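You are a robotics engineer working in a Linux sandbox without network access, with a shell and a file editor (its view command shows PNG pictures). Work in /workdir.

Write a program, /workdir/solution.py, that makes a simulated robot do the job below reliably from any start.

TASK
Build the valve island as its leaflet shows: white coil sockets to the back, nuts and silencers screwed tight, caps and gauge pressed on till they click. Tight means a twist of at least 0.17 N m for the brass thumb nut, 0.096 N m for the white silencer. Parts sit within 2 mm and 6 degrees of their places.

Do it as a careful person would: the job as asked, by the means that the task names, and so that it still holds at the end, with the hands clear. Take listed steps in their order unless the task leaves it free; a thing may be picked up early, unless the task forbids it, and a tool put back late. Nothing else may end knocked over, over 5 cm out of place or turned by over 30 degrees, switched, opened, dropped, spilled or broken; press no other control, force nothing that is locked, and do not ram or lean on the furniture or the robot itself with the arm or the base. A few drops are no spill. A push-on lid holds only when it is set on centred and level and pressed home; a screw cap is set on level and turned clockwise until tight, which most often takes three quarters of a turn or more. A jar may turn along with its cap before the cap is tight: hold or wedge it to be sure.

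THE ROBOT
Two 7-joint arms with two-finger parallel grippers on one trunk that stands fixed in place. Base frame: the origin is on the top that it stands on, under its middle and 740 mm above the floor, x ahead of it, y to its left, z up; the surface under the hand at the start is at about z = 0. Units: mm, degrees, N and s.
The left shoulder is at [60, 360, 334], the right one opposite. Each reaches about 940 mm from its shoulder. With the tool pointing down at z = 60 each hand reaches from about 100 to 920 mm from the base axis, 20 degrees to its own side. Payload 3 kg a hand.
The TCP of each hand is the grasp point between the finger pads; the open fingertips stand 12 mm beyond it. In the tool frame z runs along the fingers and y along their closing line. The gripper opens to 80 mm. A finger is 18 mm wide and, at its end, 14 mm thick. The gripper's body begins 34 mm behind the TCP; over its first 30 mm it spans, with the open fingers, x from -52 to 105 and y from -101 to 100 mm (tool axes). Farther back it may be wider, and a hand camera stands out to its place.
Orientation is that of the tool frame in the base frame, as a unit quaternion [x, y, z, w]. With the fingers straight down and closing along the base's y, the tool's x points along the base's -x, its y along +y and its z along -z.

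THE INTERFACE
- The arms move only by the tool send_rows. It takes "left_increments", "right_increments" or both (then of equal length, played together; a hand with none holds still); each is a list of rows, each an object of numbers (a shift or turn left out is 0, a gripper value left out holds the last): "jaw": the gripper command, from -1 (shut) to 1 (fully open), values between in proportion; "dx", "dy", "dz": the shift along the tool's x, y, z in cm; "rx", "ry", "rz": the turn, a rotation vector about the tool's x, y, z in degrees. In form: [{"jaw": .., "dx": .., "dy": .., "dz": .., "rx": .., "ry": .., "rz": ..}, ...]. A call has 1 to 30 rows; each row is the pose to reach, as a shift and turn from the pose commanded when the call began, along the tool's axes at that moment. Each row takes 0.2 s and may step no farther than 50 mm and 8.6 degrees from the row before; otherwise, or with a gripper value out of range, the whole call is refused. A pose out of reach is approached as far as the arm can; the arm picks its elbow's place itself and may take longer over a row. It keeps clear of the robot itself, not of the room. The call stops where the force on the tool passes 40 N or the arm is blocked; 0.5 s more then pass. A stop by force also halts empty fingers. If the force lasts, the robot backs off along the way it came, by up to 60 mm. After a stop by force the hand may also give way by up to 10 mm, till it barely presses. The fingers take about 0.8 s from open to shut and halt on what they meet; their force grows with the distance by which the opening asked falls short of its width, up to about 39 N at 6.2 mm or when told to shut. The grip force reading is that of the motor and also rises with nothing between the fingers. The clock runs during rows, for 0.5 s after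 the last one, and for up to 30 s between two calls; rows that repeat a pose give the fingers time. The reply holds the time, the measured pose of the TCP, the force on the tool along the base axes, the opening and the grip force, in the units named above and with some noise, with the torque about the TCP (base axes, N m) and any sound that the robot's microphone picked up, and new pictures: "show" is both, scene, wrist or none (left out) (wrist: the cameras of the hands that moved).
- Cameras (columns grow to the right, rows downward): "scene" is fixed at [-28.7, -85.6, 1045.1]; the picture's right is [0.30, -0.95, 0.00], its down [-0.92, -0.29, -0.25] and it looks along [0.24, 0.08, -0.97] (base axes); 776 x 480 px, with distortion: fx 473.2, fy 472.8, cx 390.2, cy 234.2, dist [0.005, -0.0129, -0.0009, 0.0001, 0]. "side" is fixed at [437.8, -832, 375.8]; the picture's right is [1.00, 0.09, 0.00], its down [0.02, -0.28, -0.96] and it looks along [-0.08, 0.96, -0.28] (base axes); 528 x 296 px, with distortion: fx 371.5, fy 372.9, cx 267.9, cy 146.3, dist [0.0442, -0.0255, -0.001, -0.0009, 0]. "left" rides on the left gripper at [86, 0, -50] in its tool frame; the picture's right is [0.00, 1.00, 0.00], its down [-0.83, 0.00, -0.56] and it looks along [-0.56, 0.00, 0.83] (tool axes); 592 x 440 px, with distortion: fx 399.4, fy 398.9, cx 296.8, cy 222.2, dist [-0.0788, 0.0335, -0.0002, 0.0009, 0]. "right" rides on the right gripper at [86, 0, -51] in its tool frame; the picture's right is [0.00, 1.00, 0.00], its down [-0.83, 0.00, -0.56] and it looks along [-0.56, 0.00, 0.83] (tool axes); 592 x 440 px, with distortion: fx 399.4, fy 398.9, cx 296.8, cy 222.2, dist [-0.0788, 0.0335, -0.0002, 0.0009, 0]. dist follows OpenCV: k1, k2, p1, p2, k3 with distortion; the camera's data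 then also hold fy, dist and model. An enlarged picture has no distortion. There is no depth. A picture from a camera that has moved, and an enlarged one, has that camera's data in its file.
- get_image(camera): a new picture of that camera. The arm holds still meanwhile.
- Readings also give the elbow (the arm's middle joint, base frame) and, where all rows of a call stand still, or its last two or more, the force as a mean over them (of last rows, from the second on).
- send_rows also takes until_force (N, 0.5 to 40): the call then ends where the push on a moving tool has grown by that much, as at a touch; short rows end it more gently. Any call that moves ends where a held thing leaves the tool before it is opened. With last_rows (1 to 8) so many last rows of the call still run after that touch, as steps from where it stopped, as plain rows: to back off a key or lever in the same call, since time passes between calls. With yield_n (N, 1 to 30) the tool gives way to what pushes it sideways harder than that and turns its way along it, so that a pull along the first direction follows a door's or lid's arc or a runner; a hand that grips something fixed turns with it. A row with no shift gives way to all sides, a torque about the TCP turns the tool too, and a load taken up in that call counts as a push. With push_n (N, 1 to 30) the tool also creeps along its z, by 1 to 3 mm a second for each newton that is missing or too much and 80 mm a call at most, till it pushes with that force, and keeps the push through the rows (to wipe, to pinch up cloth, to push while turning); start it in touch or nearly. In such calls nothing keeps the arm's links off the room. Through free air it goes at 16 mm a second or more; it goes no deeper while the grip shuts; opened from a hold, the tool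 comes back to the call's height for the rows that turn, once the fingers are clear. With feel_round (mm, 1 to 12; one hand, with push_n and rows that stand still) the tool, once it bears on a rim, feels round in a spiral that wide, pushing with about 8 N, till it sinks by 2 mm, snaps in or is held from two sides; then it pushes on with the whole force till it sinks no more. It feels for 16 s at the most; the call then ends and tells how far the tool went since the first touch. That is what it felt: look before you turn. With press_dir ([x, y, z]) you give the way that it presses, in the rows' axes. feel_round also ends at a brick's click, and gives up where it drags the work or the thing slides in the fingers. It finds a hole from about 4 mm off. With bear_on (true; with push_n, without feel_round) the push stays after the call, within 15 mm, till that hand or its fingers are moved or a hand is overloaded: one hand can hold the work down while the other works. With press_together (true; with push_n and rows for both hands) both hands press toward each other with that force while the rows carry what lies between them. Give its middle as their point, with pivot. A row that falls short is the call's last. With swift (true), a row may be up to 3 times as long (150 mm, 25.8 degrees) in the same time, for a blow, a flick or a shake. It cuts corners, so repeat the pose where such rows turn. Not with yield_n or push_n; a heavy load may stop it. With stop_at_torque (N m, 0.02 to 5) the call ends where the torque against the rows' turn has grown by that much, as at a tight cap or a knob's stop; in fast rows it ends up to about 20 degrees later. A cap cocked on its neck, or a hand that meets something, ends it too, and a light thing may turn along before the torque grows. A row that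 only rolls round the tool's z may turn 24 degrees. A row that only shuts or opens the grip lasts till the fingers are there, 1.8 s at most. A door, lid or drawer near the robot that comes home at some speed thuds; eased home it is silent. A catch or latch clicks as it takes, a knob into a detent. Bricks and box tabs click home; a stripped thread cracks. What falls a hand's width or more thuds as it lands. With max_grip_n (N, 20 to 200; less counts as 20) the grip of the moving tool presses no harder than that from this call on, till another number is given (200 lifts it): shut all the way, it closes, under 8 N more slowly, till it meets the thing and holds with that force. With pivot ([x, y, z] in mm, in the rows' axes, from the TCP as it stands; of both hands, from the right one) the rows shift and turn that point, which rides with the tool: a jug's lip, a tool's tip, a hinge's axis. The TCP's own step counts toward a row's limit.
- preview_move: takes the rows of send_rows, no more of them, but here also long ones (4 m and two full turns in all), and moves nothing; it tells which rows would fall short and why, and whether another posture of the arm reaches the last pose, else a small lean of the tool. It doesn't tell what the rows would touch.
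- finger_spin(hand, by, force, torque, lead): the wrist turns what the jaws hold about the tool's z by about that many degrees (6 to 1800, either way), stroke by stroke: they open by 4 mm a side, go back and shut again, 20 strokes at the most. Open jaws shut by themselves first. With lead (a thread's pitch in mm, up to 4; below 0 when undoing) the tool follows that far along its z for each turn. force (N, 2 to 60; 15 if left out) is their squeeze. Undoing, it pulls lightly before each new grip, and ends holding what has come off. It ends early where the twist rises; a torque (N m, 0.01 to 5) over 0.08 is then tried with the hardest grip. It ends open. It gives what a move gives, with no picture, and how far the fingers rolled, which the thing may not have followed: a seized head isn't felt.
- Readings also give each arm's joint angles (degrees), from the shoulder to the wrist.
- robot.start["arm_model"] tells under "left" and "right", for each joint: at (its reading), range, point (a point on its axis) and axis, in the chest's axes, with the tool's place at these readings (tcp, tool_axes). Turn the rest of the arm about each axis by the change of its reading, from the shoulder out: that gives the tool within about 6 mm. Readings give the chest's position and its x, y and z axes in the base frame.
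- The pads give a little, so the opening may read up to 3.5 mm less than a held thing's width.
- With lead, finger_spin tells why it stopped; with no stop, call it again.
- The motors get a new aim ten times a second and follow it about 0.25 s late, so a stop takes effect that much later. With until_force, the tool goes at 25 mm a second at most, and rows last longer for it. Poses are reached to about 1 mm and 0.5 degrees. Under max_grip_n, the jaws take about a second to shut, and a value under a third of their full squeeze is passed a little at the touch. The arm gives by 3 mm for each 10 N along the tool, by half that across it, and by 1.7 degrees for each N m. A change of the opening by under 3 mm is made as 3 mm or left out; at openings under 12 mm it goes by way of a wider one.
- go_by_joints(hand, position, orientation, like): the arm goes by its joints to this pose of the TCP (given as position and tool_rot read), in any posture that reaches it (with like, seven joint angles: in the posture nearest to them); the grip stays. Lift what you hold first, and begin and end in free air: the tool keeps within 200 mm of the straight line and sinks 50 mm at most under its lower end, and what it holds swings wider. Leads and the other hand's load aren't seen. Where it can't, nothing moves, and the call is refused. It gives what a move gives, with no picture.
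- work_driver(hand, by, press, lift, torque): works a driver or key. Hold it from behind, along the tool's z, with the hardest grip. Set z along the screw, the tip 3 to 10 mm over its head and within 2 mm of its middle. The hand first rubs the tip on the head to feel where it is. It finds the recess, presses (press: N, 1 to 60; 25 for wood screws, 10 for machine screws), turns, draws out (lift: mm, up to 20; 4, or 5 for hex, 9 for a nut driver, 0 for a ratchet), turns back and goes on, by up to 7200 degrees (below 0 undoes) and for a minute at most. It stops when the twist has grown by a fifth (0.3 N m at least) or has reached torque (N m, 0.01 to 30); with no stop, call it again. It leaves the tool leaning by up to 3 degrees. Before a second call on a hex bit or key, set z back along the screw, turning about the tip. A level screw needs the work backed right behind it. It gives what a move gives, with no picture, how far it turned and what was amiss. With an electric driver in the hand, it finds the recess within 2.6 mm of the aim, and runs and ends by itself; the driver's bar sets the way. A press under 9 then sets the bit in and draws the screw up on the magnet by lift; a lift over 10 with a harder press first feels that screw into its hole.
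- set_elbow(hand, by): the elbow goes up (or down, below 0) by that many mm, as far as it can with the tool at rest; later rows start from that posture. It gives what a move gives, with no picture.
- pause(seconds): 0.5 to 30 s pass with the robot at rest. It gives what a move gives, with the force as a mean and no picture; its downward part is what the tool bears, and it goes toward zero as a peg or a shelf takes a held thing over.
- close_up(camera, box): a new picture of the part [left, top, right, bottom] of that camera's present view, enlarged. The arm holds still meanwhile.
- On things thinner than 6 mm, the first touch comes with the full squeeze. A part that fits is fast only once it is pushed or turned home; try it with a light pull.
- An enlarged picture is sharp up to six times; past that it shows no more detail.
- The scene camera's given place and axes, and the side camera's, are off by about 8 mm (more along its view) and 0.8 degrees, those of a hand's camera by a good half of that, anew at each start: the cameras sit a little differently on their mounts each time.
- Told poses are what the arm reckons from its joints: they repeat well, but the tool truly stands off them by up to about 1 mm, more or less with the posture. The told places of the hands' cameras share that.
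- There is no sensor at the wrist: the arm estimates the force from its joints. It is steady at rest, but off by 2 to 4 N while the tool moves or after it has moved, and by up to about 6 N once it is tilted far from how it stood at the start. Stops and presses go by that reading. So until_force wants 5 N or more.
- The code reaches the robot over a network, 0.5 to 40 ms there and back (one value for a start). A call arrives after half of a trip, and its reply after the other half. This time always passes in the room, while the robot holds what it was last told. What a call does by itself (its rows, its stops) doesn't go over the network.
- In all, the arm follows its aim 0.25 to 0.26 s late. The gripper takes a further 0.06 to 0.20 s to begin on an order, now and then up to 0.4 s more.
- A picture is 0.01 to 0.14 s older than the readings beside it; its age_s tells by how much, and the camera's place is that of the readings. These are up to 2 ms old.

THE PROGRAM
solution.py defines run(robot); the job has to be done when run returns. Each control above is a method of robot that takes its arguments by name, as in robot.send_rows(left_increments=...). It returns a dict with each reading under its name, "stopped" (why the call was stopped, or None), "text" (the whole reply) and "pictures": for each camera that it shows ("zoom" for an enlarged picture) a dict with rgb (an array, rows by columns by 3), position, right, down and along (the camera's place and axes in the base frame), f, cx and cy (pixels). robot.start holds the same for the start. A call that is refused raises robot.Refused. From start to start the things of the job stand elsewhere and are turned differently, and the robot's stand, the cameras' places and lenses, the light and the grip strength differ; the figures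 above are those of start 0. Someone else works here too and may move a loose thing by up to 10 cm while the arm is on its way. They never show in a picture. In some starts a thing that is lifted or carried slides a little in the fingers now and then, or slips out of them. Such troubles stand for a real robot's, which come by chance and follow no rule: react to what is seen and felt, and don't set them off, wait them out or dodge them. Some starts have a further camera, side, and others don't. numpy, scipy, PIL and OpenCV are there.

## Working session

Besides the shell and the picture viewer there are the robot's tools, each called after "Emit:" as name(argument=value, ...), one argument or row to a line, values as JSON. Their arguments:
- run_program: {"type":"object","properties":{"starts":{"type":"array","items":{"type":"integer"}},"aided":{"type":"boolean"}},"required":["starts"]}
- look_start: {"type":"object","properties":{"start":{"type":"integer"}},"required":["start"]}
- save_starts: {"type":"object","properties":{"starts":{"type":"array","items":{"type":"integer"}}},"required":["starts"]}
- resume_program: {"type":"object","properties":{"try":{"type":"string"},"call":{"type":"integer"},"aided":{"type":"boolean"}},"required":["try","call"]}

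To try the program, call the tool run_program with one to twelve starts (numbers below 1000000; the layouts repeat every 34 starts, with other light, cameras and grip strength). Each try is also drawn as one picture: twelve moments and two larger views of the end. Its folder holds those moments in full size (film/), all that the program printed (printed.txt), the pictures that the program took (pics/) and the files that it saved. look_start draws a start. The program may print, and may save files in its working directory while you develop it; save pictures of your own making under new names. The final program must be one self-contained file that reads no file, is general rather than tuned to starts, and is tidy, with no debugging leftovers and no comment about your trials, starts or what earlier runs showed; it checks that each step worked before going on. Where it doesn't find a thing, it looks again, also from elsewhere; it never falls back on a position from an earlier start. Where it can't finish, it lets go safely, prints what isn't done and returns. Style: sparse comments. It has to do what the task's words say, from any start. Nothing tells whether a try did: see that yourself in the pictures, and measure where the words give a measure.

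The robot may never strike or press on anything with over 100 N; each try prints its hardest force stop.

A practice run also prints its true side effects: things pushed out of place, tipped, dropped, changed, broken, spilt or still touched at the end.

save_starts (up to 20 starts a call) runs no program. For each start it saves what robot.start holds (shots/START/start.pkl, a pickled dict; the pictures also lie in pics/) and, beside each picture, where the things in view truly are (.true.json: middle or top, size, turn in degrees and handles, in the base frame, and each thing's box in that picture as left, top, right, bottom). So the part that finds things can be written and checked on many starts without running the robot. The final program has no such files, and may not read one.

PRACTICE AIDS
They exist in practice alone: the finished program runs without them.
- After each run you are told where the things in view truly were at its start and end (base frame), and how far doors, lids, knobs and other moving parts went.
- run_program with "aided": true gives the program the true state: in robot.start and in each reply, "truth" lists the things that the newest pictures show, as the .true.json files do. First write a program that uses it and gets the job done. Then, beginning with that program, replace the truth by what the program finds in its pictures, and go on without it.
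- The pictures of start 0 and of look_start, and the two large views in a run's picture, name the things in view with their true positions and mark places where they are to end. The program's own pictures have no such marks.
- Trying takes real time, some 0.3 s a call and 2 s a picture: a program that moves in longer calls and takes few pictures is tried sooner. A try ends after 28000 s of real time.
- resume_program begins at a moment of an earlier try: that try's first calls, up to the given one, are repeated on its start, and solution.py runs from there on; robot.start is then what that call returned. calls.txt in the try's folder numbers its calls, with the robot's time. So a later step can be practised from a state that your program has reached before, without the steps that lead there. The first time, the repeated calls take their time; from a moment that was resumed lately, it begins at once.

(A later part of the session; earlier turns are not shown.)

```bash
cd /workdir; wc -l src/*.py dev/*.py
```

```text
    89 src/p0_head.py
   138 src/p1_kin.py
   123 src/p2_shapes.py
   106 src/p3_parts.py
   307 src/p4_vision.py
   239 src/p5_find.py
   109 src/p6_rig.py
   180 src/p7_room.py
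   206 src/p8_survey.py
   265 src/p9_finder.py
   326 src/pa_plan.py
   238 src/pb_work.py
   101 src/pc_job.py
    45 dev/ba0.py
    30 dev/ba1.py
    29 dev/ba2.py
    56 dev/base0.py
     5 dev/build.py
    28 dev/col.py
    37 dev/det0.py
    41 dev/dims.py
    26 dev/dims2.py
    26 dev/dims3.py
     6 dev/ed.py
     6 dev/exp1.py
     9 dev/exp2.py
    15 dev/leaf.py
   121 dev/lib.py
    72 dev/logwrap.py
   144 dev/mock.py
    32 dev/ortho.py
    23 dev/reach.py
    14 dev/sheet.py
    11 dev/t1.py
    11 dev/t10.py
    14 dev/t11.py
    35 dev/t2.py
    11 dev/t20.py
     8 dev/t21.py
    14 dev/t22.py
     7 dev/t23.py
    10 dev/t24.py
    41 dev/t25.py
    28 dev/t26.py
    15 dev/t27.py
    23 dev/t28.py
     8 dev/t29.py
    15 dev/t3.py
    16 dev/t30.py
    16 dev/t31.py
    18 dev/t4.py
    26 dev/t5.py
     7 dev/t6.py
    18 dev/t7.py
    11 dev/t8.py
    14 dev/t9.py
     6 dev/t_survey.py
     5 dev/times.py
    20 dev/tone.py
     9 dev/tone2.py
    14 dev/x.py
  3623 total
```

```bash
cd /workdir; cat src/p0_head.py src/p1_kin.py src/p6_rig.py
```

```text
"""Builds the valve island: seals, valves, bar, nuts, coils, caps, silencers, gauge."""
import copy
import itertools

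import cv2
import numpy as np
from scipy.optimize import least_squares
from scipy.spatial import ConvexHull, cKDTree
from scipy.spatial.transform import Rotation

cv2.setNumThreads(1)
HANDS = ("left", "right")
UP = np.array([0.0, 0.0, 1.0])


class Trouble(Exception):
    """A step did not work; the caller may try another way."""


# ---------------------------------------------------------------- poses

def pose(xyz=(0, 0, 0), rot=None):
    T = np.eye(4)
    T[:3, 3] = xyz
    if rot is not None:
        T[:3, :3] = rot
    return T


def shift(x=0.0, y=0.0, z=0.0):
    return pose((x, y, z))


def turn(axis, degrees):
    return pose(rot=Rotation.from_euler(axis, degrees, degrees=True).as_matrix())


def twist(v):
    """Pose from a shift (mm) and a rotation vector (degrees)."""
    return pose(v[:3], Rotation.from_rotvec(np.radians(v[3:6])).as_matrix())


def untwist(T):
    return np.r_[T[:3, 3], np.degrees(Rotation.from_matrix(T[:3, :3]).as_rotvec())]


def inv(T):
    return pose(-T[:3, :3].T @ T[:3, 3], T[:3, :3].T)


def apply(T, points):
    return np.asarray(points, float) @ T[:3, :3].T + T[:3, 3]


def unit(v):
    return v / np.sqrt((v * v).sum(-1, keepdims=True) + 1e-18)


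def wrap(degrees, period=360.0):
    return (degrees + period / 2) % period - period / 2


def yaw_of(T):
    return np.degrees(np.arctan2(T[1, 0], T[0, 0]))


def tilt_of(T):
    return np.degrees(np.arccos(np.clip(T[2, 2], -1, 1)))


def line_yaw(line):
    """The yaw of a tool that closes along this level line."""
    return np.degrees(np.arctan2(-line[0], line[1]))


def alike(A, B, mm, degrees):
    change = untwist(inv(A) @ B)
    return np.linalg.norm(change[:3]) < mm and np.linalg.norm(change[3:]) < degrees


def heading_of(T):
    return np.degrees(np.arctan2(T[1, 2], T[0, 2]))


def other(hand):
    return "left" if hand == "right" else "right"


DOWN = turn("y", 180)


# ---------------------------------------------------------------- arm model

def axis_rotations(axis, degrees):
    a = np.radians(degrees)[..., None, None]
    K = np.cross(np.eye(3), axis)
    return np.eye(3) + np.sin(a) * K + (1 - np.cos(a)) * (K @ K)


def angle_about(axis, u, v):
    """The turn about axis that takes u towards v."""
    along = (u @ axis) * (v @ axis)
    return np.degrees(np.arctan2(np.cross(u, v) @ axis, (u * v).sum(-1) - along))


def two_turns(a, b, u, v, branch):
    """Turns about a and b (at right angles) with Ra Rb u = v."""
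    ca, cb = v @ a, u @ b
    rest = (u * u).sum(-1) - ca ** 2 - cb ** 2
    side = branch * np.sqrt(np.maximum(rest, 0))
    mid = ca[:, None] * a + cb[:, None] * b + side[:, None] * np.cross(a, b)
    return angle_about(a, mid, v), angle_about(b, u, mid), rest > 0


def ball_row(a, b, radius, count):
    return [[*p, radius] for p in np.linspace(a, b, count)]


# Balls round the hand, in tool axes: body, camera, bracket, back plate, fingers.
HAND_BALLS = np.array(ball_row((0, -72, -68), (0, 72, -68), 36, 7)
                      + [[88, 0, -52, 22], [58, 0, -82, 14], [-36, 0, -68, 24]]
                      + ball_row((0, -30, -12), (0, 30, -12), 22, 3), float)
# The camera mast with its bracket, in the base frame.
MAST_BALLS = np.array([[0, 0, 20, 52], [0, 0, 75, 40]] + ball_row((-95, 0, 118), (38, 0, 118), 32, 5)
                      + ball_row((0, 0, 160), (0, 0, 900), 26, 22) + [[-60, 0, 900, 130]], float)


class Arm:
    """Kinematics of one arm, and balls that enclose its links."""

    def __init__(self, model, chest):
        self.limits, self.errors = np.array(model["range"], float), np.zeros(10)
        self.axes = unit(np.array(model["axis"], float) @ chest[:3, :3].T)
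        self.points = apply(chest, model["point"])
        self.tool = chest @ pose(model["tcp"], Rotation.from_matrix(np.array(model["tool_axes"]).T).as_matrix())
        # Restate the model with every joint at zero.
        links = self.links(-np.array(model["at"], float)[None])[0]
        self.axes = np.array([T[:3, :3] @ a for T, a in zip(links, self.axes)])
        self.points = np.array([apply(T, p) for T, p in zip(links, self.points)])
        self.tool = links[6] @ self.tool
        p, a = self.points, self.axes
        self.shoulder, self.wrist = p[1], p[5]
        fore = p[5] - unit(a[4]) * ((p[5] - p[3]) @ a[4])
        along = unit(p[5] - fore)
        on_tool = lambda *xyz: apply(self.tool, xyz)
        balls = [
            ball_row(p[1] - 190 * UP, p[1], 62, 4) + ball_row(p[1] - 65 * a[1], p[1] + 65 * a[1], 62, 2),
            ball_row(p[1] + 60 * UP, p[2] - 60 * UP, 60, 4),
            ball_row(p[3] - 50 * a[3], p[3] + 50 * a[3], 60, 3) + [[*p[2], 55]],
            ball_row(fore + 40 * along, fore + 170 * along, 58, 3),
            ball_row(fore + 220 * along - 40 * a[5], p[5] - 75 * a[5], 42, 4) + [[*p[5], 52]],
            ball_row(on_tool(0, 0, -245), on_tool(0, 0, -195), 48, 2),
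            ball_row(on_tool(0, 0, -165), on_tool(0, 0, -125), 46, 2) + [[*on_tool(0, -66, -128), 30],
                                                                        [*on_tool(0, 66, -128), 30]]
            + [[*on_tool(*b[:3]), b[3]] for b in HAND_BALLS]]
        self.link_of = np.array([i for i, row in enumerate(balls) for _ in row])
        balls = np.array([b for row in balls for b in row])
        self.centres, self.radii = balls[:, :3], balls[:, 3]
        foot = p[1] * (1, 1, 0)
        self.foot = np.array(ball_row(foot + (0, 0, 20), foot + (0, 0, 100), 72, 3)
                             + ball_row(foot + (-50, 0, 40), foot + (-95, 0, 30), 85, 2))

    def links(self, q):
        out, T = np.empty((len(q), 7, 4, 4)), np.eye(4)
        for i in range(7):
            step = np.tile(np.eye(4), (len(q), 1, 1))
            step[:, :3, :3] = axis_rotations(self.axes[i], q[:, i])
            step[:, :3, 3] = self.points[i] - step[:, :3, :3] @ self.points[i]
            out[:, i] = T = T @ step
        return out

    def tools(self, q):
        return self.links(np.atleast_2d(q))[:, 6] @ self.tool

    def bias(self, q):
        """What takes a told pose to the true one, given the errors learnt for the joints and the arm's place."""
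        told, true = self.tools([q, q + self.errors[:7]])
        return shift(*self.errors[7:]) @ true @ inv(told)

    def balls(self, q):
        T = self.links(np.atleast_2d(q))[:, self.link_of]
        return np.einsum("nbij,bj->nbi", T[..., :3, :3], self.centres) + T[..., :3, 3]

    def postures(self, T, step=4.0, margin=3.0):
        """All joint solutions for a tool pose, one family member per step of the last joint."""
        a, p = self.axes, self.points
        q7 = np.arange(self.limits[6, 0] + margin, self.limits[6, 1] - margin, step)
        R7 = axis_rotations(a[6], q7)
        whole = T @ inv(self.tool)
        seen = np.einsum("nij,j->ni", R7, apply(inv(whole), self.shoulder) - p[6]) + p[6] - self.wrist
        upper, lower = self.shoulder - p[3], self.wrist - p[3]
        lu, ll = np.linalg.norm(upper), np.linalg.norm(lower)
        cos = (lu ** 2 + ll ** 2 - (seen ** 2).sum(1)) / (2 * lu * ll)
        q4 = (angle_about(a[3], lower, upper) - np.degrees(np.arccos(np.clip(cos, -1, 1)))) % 360
        R4 = axis_rotations(a[3], q4)
        wanted = np.einsum("nji,j->ni", R4, upper) - lower
        found = []
        for wrist_branch in (1, -1):
            q5, q6, ok = two_turns(a[4], a[5], seen, wanted, wrist_branch)
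            rest = R4 @ axis_rotations(a[4], q5) @ axis_rotations(a[5], q6) @ R7
            R123 = whole[:3, :3] @ rest.transpose(0, 2, 1)
            for shoulder_branch in (1, -1):
                q1, q2, _ = two_turns(a[0], a[1], np.tile(a[2], (len(q7), 1)), R123 @ a[2], shoulder_branch)
                R3 = (axis_rotations(a[0], q1) @ axis_rotations(a[1], q2)).transpose(0, 2, 1) @ R123
                q3 = angle_about(a[2], a[1], R3 @ a[1])
                found.append(np.c_[q1, q2, q3, q4, q5, q6, q7][ok & (abs(cos) < 1)])
        q = np.vstack(found)
        return q[self.slack(q) > margin]

    def slack(self, q):
        return np.minimum(q - self.limits[:, 0], self.limits[:, 1] - q).min(-1)

    def own_gap(self, q, balls=None):
        """Least distance of the moving links to the arm's own foot and first links, and to the mast."""
        balls = self.balls(q) if balls is None else balls
        far, near = self.link_of >= 4, self.link_of <= 1
        gap = ball_gap(balls[:, far], self.radii[far], balls[:, near], self.radii[near])
        gap = np.minimum(gap, ball_gap(balls[:, far], self.radii[far], self.foot[:, :3], self.foot[:, 3]))
        hand, fore = np.arange(len(far)) >= len(far) - len(HAND_BALLS), (self.link_of == 3) | (self.link_of == 4)
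        gap = np.minimum(gap, ball_gap(balls[:, hand], self.radii[hand], balls[:, fore], self.radii[fore]) + 10)
        out = self.link_of >= 2
        return np.minimum(gap, ball_gap(balls[:, out], self.radii[out], MAST_BALLS[:, :3], MAST_BALLS[:, 3]))


def ball_gap(a, ra, b, rb):
    square = (a * a).sum(-1)[..., :, None] + (b * b).sum(-1)[..., None, :] - 2 * a @ np.swapaxes(b, -1, -2)
    return (np.sqrt(np.maximum(square, 0)) - ra[:, None] - rb).min((-1, -2))


# ---------------------------------------------------------------- the robot

ROW_KEYS = ("dx", "dy", "dz", "rx", "ry", "rz")


class Rig:
    """The robot's readings, and its moves in terms of base-frame poses."""

    def __init__(self, robot):
        self.robot, self.state = robot, dict(robot.start)
        chest = pose(self.state["chest position"], np.array(self.state["chest axes"]).T)
        self.arms = {h: Arm(self.state["arm_model"][h], chest) for h in HANDS}
        self.cameras = {h: Camera(self.arms[h]) for h in HANDS}
        self.lenses = {h: View(self.state["pictures"][h], self.cameras[h]) for h in HANDS}
        self.pairs = {h: [(self.told(h), self.lenses[h].told)] for h in HANDS}
        for hand in HANDS:
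            self.learn_mount(hand)
        self.sounds = []

    def call(self, control, **arguments):
        try:
            reply = getattr(self.robot, control)(**arguments)
        except self.robot.Refused as refusal:
            raise Trouble(f"{control} was refused: {refusal}")
        self.state.update(reply)
        if reply.get("heard"):
            self.sounds.append(str(reply["heard"]))
        return reply

    def told(self, hand):
        return pose(self.state[hand + "_position"], Rotation.from_quat(self.state[hand + "_tool_rot"]).as_matrix())

    def tool(self, hand):
        return self.arms[hand].bias(self.joints(hand)) @ self.told(hand)

    def learn_mount(self, hand):
        pairs, camera = self.pairs[hand], self.cameras[hand]
        first = inv(pairs[0][0]) @ pairs[0][1]

        def misses(x):
            return np.r_[0.1 * x[6:], np.ravel([untwist(inv(shift(*x[6:]) @ tool @ first @ twist(x)) @ eye)
                                                for tool, eye in pairs])]

        x = least_squares(misses, np.zeros(9)).x
        camera.mount, camera.offset = first @ twist(x), x[6:]

    def joints(self, hand):
        return np.array(self.state[hand + "_joint angles"], float)

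    def opening(self, hand):
        return float(self.state[hand + "_opening"])

    def rows(self, hand, goals, step, spin=8.0):
        """Rows that lead in straight lines through the goals."""
        back, last, out = inv(self.tool(hand)), np.zeros(6), []
        for goal in goals:
            move = untwist(back @ goal)
            change = move - last
            count = int(np.ceil(max(np.linalg.norm(change[:3]) / step, np.linalg.norm(change[3:]) / spin, 0.1)))
            out += [last + change * (k + 1) / count for k in range(count)]
            last = move
        if len(out) > 30:
            return self.rows(hand, goals, 1.2 * step, min(1.2 * spin, 24.0))
        return [dict(zip(ROW_KEYS, (move * (0.1, 0.1, 0.1, 1, 1, 1)).tolist())) for move in out]

    def can_glide(self, hand, *goals):
        reply = self.robot.preview_move(**{hand + "_increments": self.rows(hand, goals, 20)})
        return not reply.get(hand + " hand would fall short")

    def glide(self, hand, *goals, step=20.0, **options):
        return self.call("send_rows", **{hand + "_increments": self.rows(hand, goals, step)}, **options)

    def jaws(self, hand, width):
        self.call("send_rows", **{hand + "_increments": [{"jaw": float(np.clip(width / 40 - 1, -1, 1))}]})

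    def swing(self, hand, T, q):
        T = inv(self.arms[hand].bias(q)) @ T
        return self.call("go_by_joints", hand=hand, position=T[:3, 3].tolist(), like=q.tolist(),
                         orientation=Rotation.from_matrix(T[:3, :3]).as_quat().tolist())

    def bulk(self, joints, hand=None):
        """The robot as one posed shape, without the wrist of that hand."""
        balls = [MAST_BALLS]
        for side, arm in self.arms.items():
            links = np.c_[arm.balls(joints[side])[0], arm.radii]
            balls += [links[arm.link_of < 5] if side == hand else links, arm.foot]
        balls = np.vstack(balls)
        return Balls(balls[:, :3], balls[:, 3]), np.eye(4)

    def screens(self, hand, T, opening, joints):
        """What of the robot can block this hand's camera."""
        fingers = [(SHAPES["finger"], T @ turn("z", a) @ shift(y=opening / 2)) for a in (0, 180)]
        return [self.bulk(joints, hand)] + fingers

    def look(self, hand):
        picture = self.call("get_image", camera=hand)["pictures"][hand]
        joints = {h: self.joints(h) for h in HANDS}
        screens = self.screens(hand, self.tool(hand), self.opening(hand), joints)
        view = View(picture, self.cameras[hand], joints[hand], screens)
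        self.pairs[hand].append((self.told(hand), view.told))
        return view

    def gaze(self, hand, target, yaw, distance, slant):
        """The tool pose from which the camera sees target at that distance, slant degrees off the vertical."""
        R = turn("z", yaw) @ DOWN @ turn("y", 34 - slant)
        camera = R @ self.cameras[hand].mount
        return shift(*(target - distance * camera[:3, 2] - camera[:3, 3])) @ R
```

```bash
cd /workdir; cat src/p3_parts.py src/p7_room.py
```

```text
# ---------------------------------------------------------------- the kit

TONES = [None, "hole", "black", "white", "orange", "red", "green", "blue", "brass", "yellow"]

# The island's frame has x to the right, y to the back and its origin on the manifold's top.
STATIONS = (-51.0, -17.0, 17.0, 51.0)
STUDS = ((-88.0, -15.0), (88.0, -15.0))
EXHAUSTS = ((128.0, -23.0), (128.0, 23.0))
GAUGE_PORT = (-128.0, 0.0)
PORTS = [(u, v) for u in STATIONS for v in (-9.0, 0.0, 9.0)]
DECK, RAILS, STEM_BACK = 28.0, 14.0, 13.0
IN_HOLDER = {"silencer": shift(), "gauge": shift(z=-10)}


def through(diameter, height, at=(0, 0)):
    return [hole(diameter, height, at), hole(diameter, 0, at, -1)]


def valve(colour):
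    return Shape([prism(oblong(22, 52), 0, 32, colour), rod(9, 32, 69, at=(0, STEM_BACK), tip=1.5)])


SHAPES = {
    "manifold": Shape([prism(oblong(300, 80, 1.5), -DECK, 0)]
                      + [rod(4, 0, 12, at=(u, v), tip=1.2) for u in STATIONS for v in (-19, 19)]
                      + [rod(6, 0, 55.5, at=p, tip=1) for p in STUDS],
                      [hole(6, 0, p) for p in PORTS] + [hole(10.4, 0, p) for p in EXHAUSTS]
                      + [hole(8.4, 0, GAUGE_PORT)], 4.0),
    "holder": Shape([prism(oblong(171, 40, 1.5), 0, 15)], [hole(9.6, 15, (x, 0)) for x in (-60.3, 0, 60.3)], 4.0),
    "fittings": Shape([prism(oblong(120, 12), -22, -6, at=(0, -46))]
                      + [prism(oblong(20, 116), -DECK, -21, at=(u, 0)) for u in (-110, 110)], (), 3.0),
    "rack": Shape([prism(oblong(208, 126), 0, 5, at=(0, 27)), prism(oblong(186, 30), 5, 13)], (), 4.0),
    "leaflet": Shape([Solid([(oblong(420, 195) + (0, 97.5), 0), (oblong(420, 4) + (0, 150.5), 257)])], (), 8.0),
    "finger": Shape([prism(oblong(18, 16), -8, 11, at=(0, 7)),
                     Solid([(oblong(18, 16) + (0, 7), -8), (oblong(22, 29) + (0, 14), -34)])]),
    "seal": Shape([prism(oblong(22, 52, 2), 0, 5, "orange")],
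                  [h for v in (-19, -9, 0, 9, 19) for h in through(4.8 if abs(v) > 9 else 5.7, 5, (0, v))]),
    "blue valve": valve("blue"),
    "red valve": valve("red"),
    "green valve": valve("green"),
    "block": Shape([prism(oblong(22, 52), 0, 32, "black")], [hole(4.8, 0, (0, v), -1) for v in (-19, 19)]),
    "bar": Shape([prism(oblong(198, 16, 2), 0, 8)], through(7, 8, (-88, 0)) + through(7, 8, (88, 0)), 3.0),
    "nut": Shape([rod(14, 0, 5, "brass"), rod(24.5, 5, 15, "brass")], through(6.2, 15)),
    "coil": Shape([prism(oblong(22, 24, 2), 0, 28, "black"), prism(oblong(16, 9, 1), 7, 23, "white", (0, 16.5))],
                  through(9.6, 28)),
    "cap": Shape([rod(18, 0, 14, "yellow", tip=1.5)], [hole(9, 0, facing=-1)]),
    "silencer": Shape([rod(10, -8, 0, "brass", foot=1.5), prism(ring(20.8, 6), 0, 7, "brass"),
                       rod(18, 7, 32, "white", tip=1.5)]),
    "gauge": Shape([rod(8, 0, 10.5, "brass", foot=1), rod(13.8, 10.5, 17, "brass"),
                    rod(40, 17, 36, "black", foot=1, tip=1), rod(35.5, 36, 36.4, "white")], faint="black"),
}

FLIP = turn("y", 180)
SIDES = [turn("y", 90), turn("y", -90)]
ENDS = [turn("x", 90), turn("x", -90)]
ROUND = 1


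class Kind:
    """What the parts of one name have in common: how many there are, the tones and patch sizes that give
    them away, the turn about their axis after which they are the same, and the ways they can have fallen."""

    def __init__(self, count, patches, period, fallen):
        self.count, self.patches, self.period, self.fallen = count, patches, period, fallen


KINDS = {
    "seal": Kind(4, {"orange": 26}, 180, []),
    "bar": Kind(1, {}, 180, []),
    "holder": Kind(1, {}, 180, []),
    "blue valve": Kind(1, {"blue": 30}, 360, SIDES + ENDS),
    "red valve": Kind(1, {"red": 30}, 360, SIDES + ENDS),
    "green valve": Kind(1, {"green": 30}, 360, SIDES + ENDS),
    "cap": Kind(3, {"yellow": 18}, ROUND, [FLIP, turn("y", 90)]),
    "nut": Kind(2, {"brass": 24}, ROUND, [FLIP, turn("y", 90)]),
    "silencer": Kind(2, {"brass": 10, "white": 18}, ROUND, [turn("y", 90) @ turn("z", 30), FLIP]),
    "gauge": Kind(1, {"white": 34, "black": 30}, ROUND, [FLIP, turn("y", 90), turn("y", 47)]),
    "coil": Kind(3, {"black": 20}, 360, [FLIP] + SIDES + ENDS),
    "block": Kind(1, {"black": 28}, 180, [FLIP, SIDES[0], ENDS[0]]),
}


class Thing:
    def __init__(self, name, T, score=1.0, shape=None):
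        self.name, self.T, self.score = name, T, score
        self.shape = shape or SHAPES[name]
        self.fitted = self.steady = False

    @property
    def centre(self):
        return apply(self.T, self.shape.middle)

    @property
    def loose(self):
        return self.name in KINDS and not self.fitted


def posed(things):
    return [(t.shape, t.T) for t in things]


def resting(shape, T, level):
    """T, raised or lowered until the shape just touches that level."""
    return shift(z=level - apply(T, shape.corners)[:, 2].min()) @ T


# ---------------------------------------------------------------- keeping clear

# Boxes in tool axes, as x, y and z ranges: body, back plate, camera, its bracket and the wrist.
BODY = np.array([[-23, 23, -101, 101, -58, -34], [-32, 32, -101, 101, -104, -58], [-52, -23, -25, 25, -90, -47],
                 [68, 96, -17, 17, -68, -32], [96, 105, -17, 17, -62, -40], [25, 70, -8, 8, -100, -58],
                 [-48, 48, -48, 48, -260, -104], [-32, 32, -92, 92, -150, -104]], float)
BOX_CORNERS = np.array([[x, y, z] for x in (0, 1) for y in (2, 3) for z in (4, 5)])
WALL, WINDOW = 420.0, -810.0


def finger_boxes(opening):
    w = opening / 2
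    one = np.array([[-9, 9, w, w + 14.5, -6, 12], [-10, 10, w, w + 21, -20, -6], [-11, 11, w, w + 28, -34, -20]])
    return np.vstack([one, one[:, [0, 1, 3, 2, 4, 5]] * (1, 1, -1, -1, 1, 1)])


class Room:
    """What stands on the bench, and ways for the arms to get about among it."""

    def __init__(self, rig):
        self.rig, self.things, self.island, self.table = rig, [], None, 0.0
        self.loads = dict.fromkeys(HANDS)
        self.parking = {}
        for hand, side in zip(HANDS, (1, -1)):
            q = rig.arms[hand].postures(shift(320, 470 * side, 620) @ DOWN)
            self.parking[hand] = q[np.argmin(np.abs(q[:, [0, 2, 4]]).sum(1))]
        self.update()

    def update(self):
        """To be called when things have come, gone or moved."""
        clouds = [apply(t.T, t.shape.cloud) for t in self.things]
        self.cloud = np.vstack(clouds + [np.zeros((0, 3))])
        self.tree = cKDTree(self.cloud)
        self.tall = cKDTree(self.cloud[self.cloud[:, 2] > self.table + 60])

    def named(self, name):
        return [t for t in self.things if t.name == name]

    def others(self, *things):
        return [t for t in self.things if t not in things]

    def replace(self, old, new):
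        self.things = self.others(*old) + list(new)
        self.update()

    def plane_gaps(self, points):
        gap = points[..., 2] - self.table
        if self.island is not None:
            local = apply(inv(self.island), points)
            gap = np.minimum(gap, np.minimum(WALL - local[..., 1], local[..., 0] - WINDOW))
        return gap

    def box_gaps(self, T, boxes, far=25.0):
        """Distances, up to far, from boxes in the axes of T to the things and to the table and walls."""
        corners = apply(T, boxes[:, BOX_CORNERS])
        flat = self.plane_gaps(corners).min(1)
        low, high = corners.min((0, 1)) - far, corners.max((0, 1)) + far
        near = apply(inv(T), self.cloud[((self.cloud > low) & (self.cloud < high)).all(1)])
        gaps = np.full(len(boxes), far)
        for i, box in enumerate(boxes if len(near) else ()):
            out = np.maximum(box[::2] - near, near - box[1::2])
            out = out[out.max(1) < far]
            if len(out):
                gaps[i] = min(far, (np.linalg.norm(out.clip(0), axis=1) + out.max(1).clip(None, 0)).min())
        return gaps, flat

    def hand_gaps(self, T, opening):
        """The room round the fingers, round the rest of the hand, and under the fingertips."""
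        gaps, flat = self.box_gaps(T, np.vstack([finger_boxes(opening), BODY]))
        return gaps[:6].min(), min(gaps[6:].min(), flat[6:].min()), flat[:6].min()

    def overhead(self, T, hang=0.0, least=70.0):
        """T, raised until the hand, and a load that hangs so far under the TCP, pass over the island."""
        low = min(apply(T, np.vstack([finger_boxes(80), BODY])[:, BOX_CORNERS])[..., 2].min(), T[2, 3] - hang)
        return shift(z=max(self.table + 130 - low, least)) @ T

    def arm_gaps(self, hand, q, beside=None):
        """The room round the arm's links in each posture, with the other arm parked or at beside."""
        arm, second = self.rig.arms[hand], self.rig.arms[other(hand)]
        balls = arm.balls(q)
        fixed = np.vstack([np.c_[second.balls(self.parking[other(hand)] if beside is None else beside)[0],
                                 second.radii], second.foot])
        gap = np.minimum(arm.own_gap(q, balls), ball_gap(balls, arm.radii, fixed[:, :3], fixed[:, 3]) - 10)
        links = (arm.link_of >= 2) & (arm.link_of <= 5)
        room = np.minimum(self.plane_gaps(balls[:, links]),
                          self.tall.query(balls[:, links], distance_upper_bound=150)[0]) - arm.radii[links]
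        return np.minimum(gap, room.min(1) - 10)

    def postures(self, hand, T, least=0.0):
        """The postures that reach T with room to spare, and the cost of each, the cheapest first."""
        arm = self.rig.arms[hand]
        q = arm.postures(T, 6.0)
        if not len(q):
            return q, np.zeros(0)
        gap = self.arm_gaps(hand, q)
        cost = (12 * np.exp(-arm.slack(q) / 10) + 8 * np.exp(-gap.clip(0) / 20) + (q[:, 2] / 60) ** 2
                + (q[:, 4] / 70) ** 2 + 6 * np.exp(-(q[:, 3] - arm.limits[3, 0]) / 25))
        order = [i for i in np.argsort(cost) if gap[i] > least]
        return q[order], cost[order]

    def follow(self, hand, q, T):
        """The posture for T that is nearest to q, if there is one close by."""
        found, cost = self.postures(hand, T)
        if len(found):
            change = np.linalg.norm(found - q, axis=1)
            best = np.argmin(change + 2 * cost)
            if change[best] < 70:
                return found[best]
        return None

    def leeway(self, hand, q):
        """For each posture, by how much the room round arm, hand and load passes what a swing needs."""
        arm = self.rig.arms[hand]
        boxes = [finger_boxes(self.rig.opening(hand)), BODY]
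        if self.loads[hand] is not None:
            part, held = self.loads[hand]
            corners = apply(held, part.shape.corners)
            boxes.append(np.c_[corners.min(0), corners.max(0)].reshape(1, 6))
        hands = [np.min(self.box_gaps(T, np.vstack(boxes))) for T in arm.tools(q)]
        return np.minimum(np.array(hands) - 18, self.arm_gaps(hand, q, self.rig.joints(other(hand))) - 8)

    def is_free(self, hand, a, b):
        q = np.linspace(a, b, int(np.abs(b - a).max() / 4) + 4)
        spare = self.leeway(hand, q)
        way = np.linalg.norm(np.diff(self.rig.arms[hand].tools(q)[:, :3, 3], axis=0), axis=1).cumsum()
        way = np.r_[0, way]
        allowed = np.minimum(0, np.minimum(spare[0] - 1 + 0.1 * way, spare[-1] - 1 + 0.1 * (way[-1] - way)))
        return (spare >= allowed).all()

    def detours(self, hand, a, b):
        """Lists of postures to pass on the way from a to b, the shortest first."""
        arm = self.rig.arms[hand]
        yield []
        ends = [a, b]
        for lift in (40, 90, 170):
            raised = [self.follow(hand, q, shift(z=lift) @ arm.tools(q)[0]) for q in (a, b)]
            ends = [old if new is None else new for old, new in zip(ends, raised)]
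            yield ends
        chance = np.random.default_rng(0)
        for attempt in range(40):
            middle = self.parking[hand] + chance.normal(0, 20, 7) * (attempt > 0)
            middle[6] = (a[6] + b[6]) / 2
            if arm.slack(middle) > 5:
                yield [middle] if attempt % 2 else [ends[0], middle, ends[1]]

    def travel(self, hand, q, T=None):
        """Swings the arm through free air to the posture q, which has the tool at T."""
        rig, arm, start = self.rig, self.rig.arms[hand], self.rig.joints(hand)
        for via in self.detours(hand, start, q):
            path = [start, *via, q]
            if all(self.is_free(hand, a, b) for a, b in zip(path, path[1:])):
                break
        else:
            raise Trouble("no free way for the arm")
        stops = [p for a, b in zip(path, path[1:]) if np.abs(b - a).max() > 0.5
                 for p in np.linspace(a, b, int(np.abs((b - a) * (1, 1, 1, 1, 0.6, 0.8, 0.3)).max() / 50) + 2)[1:]]
        for i, stop in enumerate(stops):
            goal = T if T is not None and i == len(stops) - 1 else arm.tools(stop)[0]
            try:
                reply = rig.swing(hand, goal, stop)
            except Trouble:
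                if not rig.can_glide(hand, goal):
                    raise
                reply = rig.glide(hand, goal, step=30)
            if reply["stopped"] or np.linalg.norm((rig.tool(hand) - goal)[:3, 3]) > 8:
                raise Trouble(f"the arm did not arrive ({reply['stopped']})")

    def reach(self, hand, T):
        """Brings the tool to T, with the other arm parked."""
        q, cost = self.postures(hand, T)
        if not len(q):
            raise Trouble("out of reach")
        self.park(other(hand))
        self.travel(hand, q[np.argmin(cost + np.linalg.norm(q - self.rig.joints(hand), axis=1) / 60)], T)

    def park(self, hand, within=12):
        if np.abs(self.rig.joints(hand) - self.parking[hand]).max() > within:
            self.travel(hand, self.parking[hand])
```

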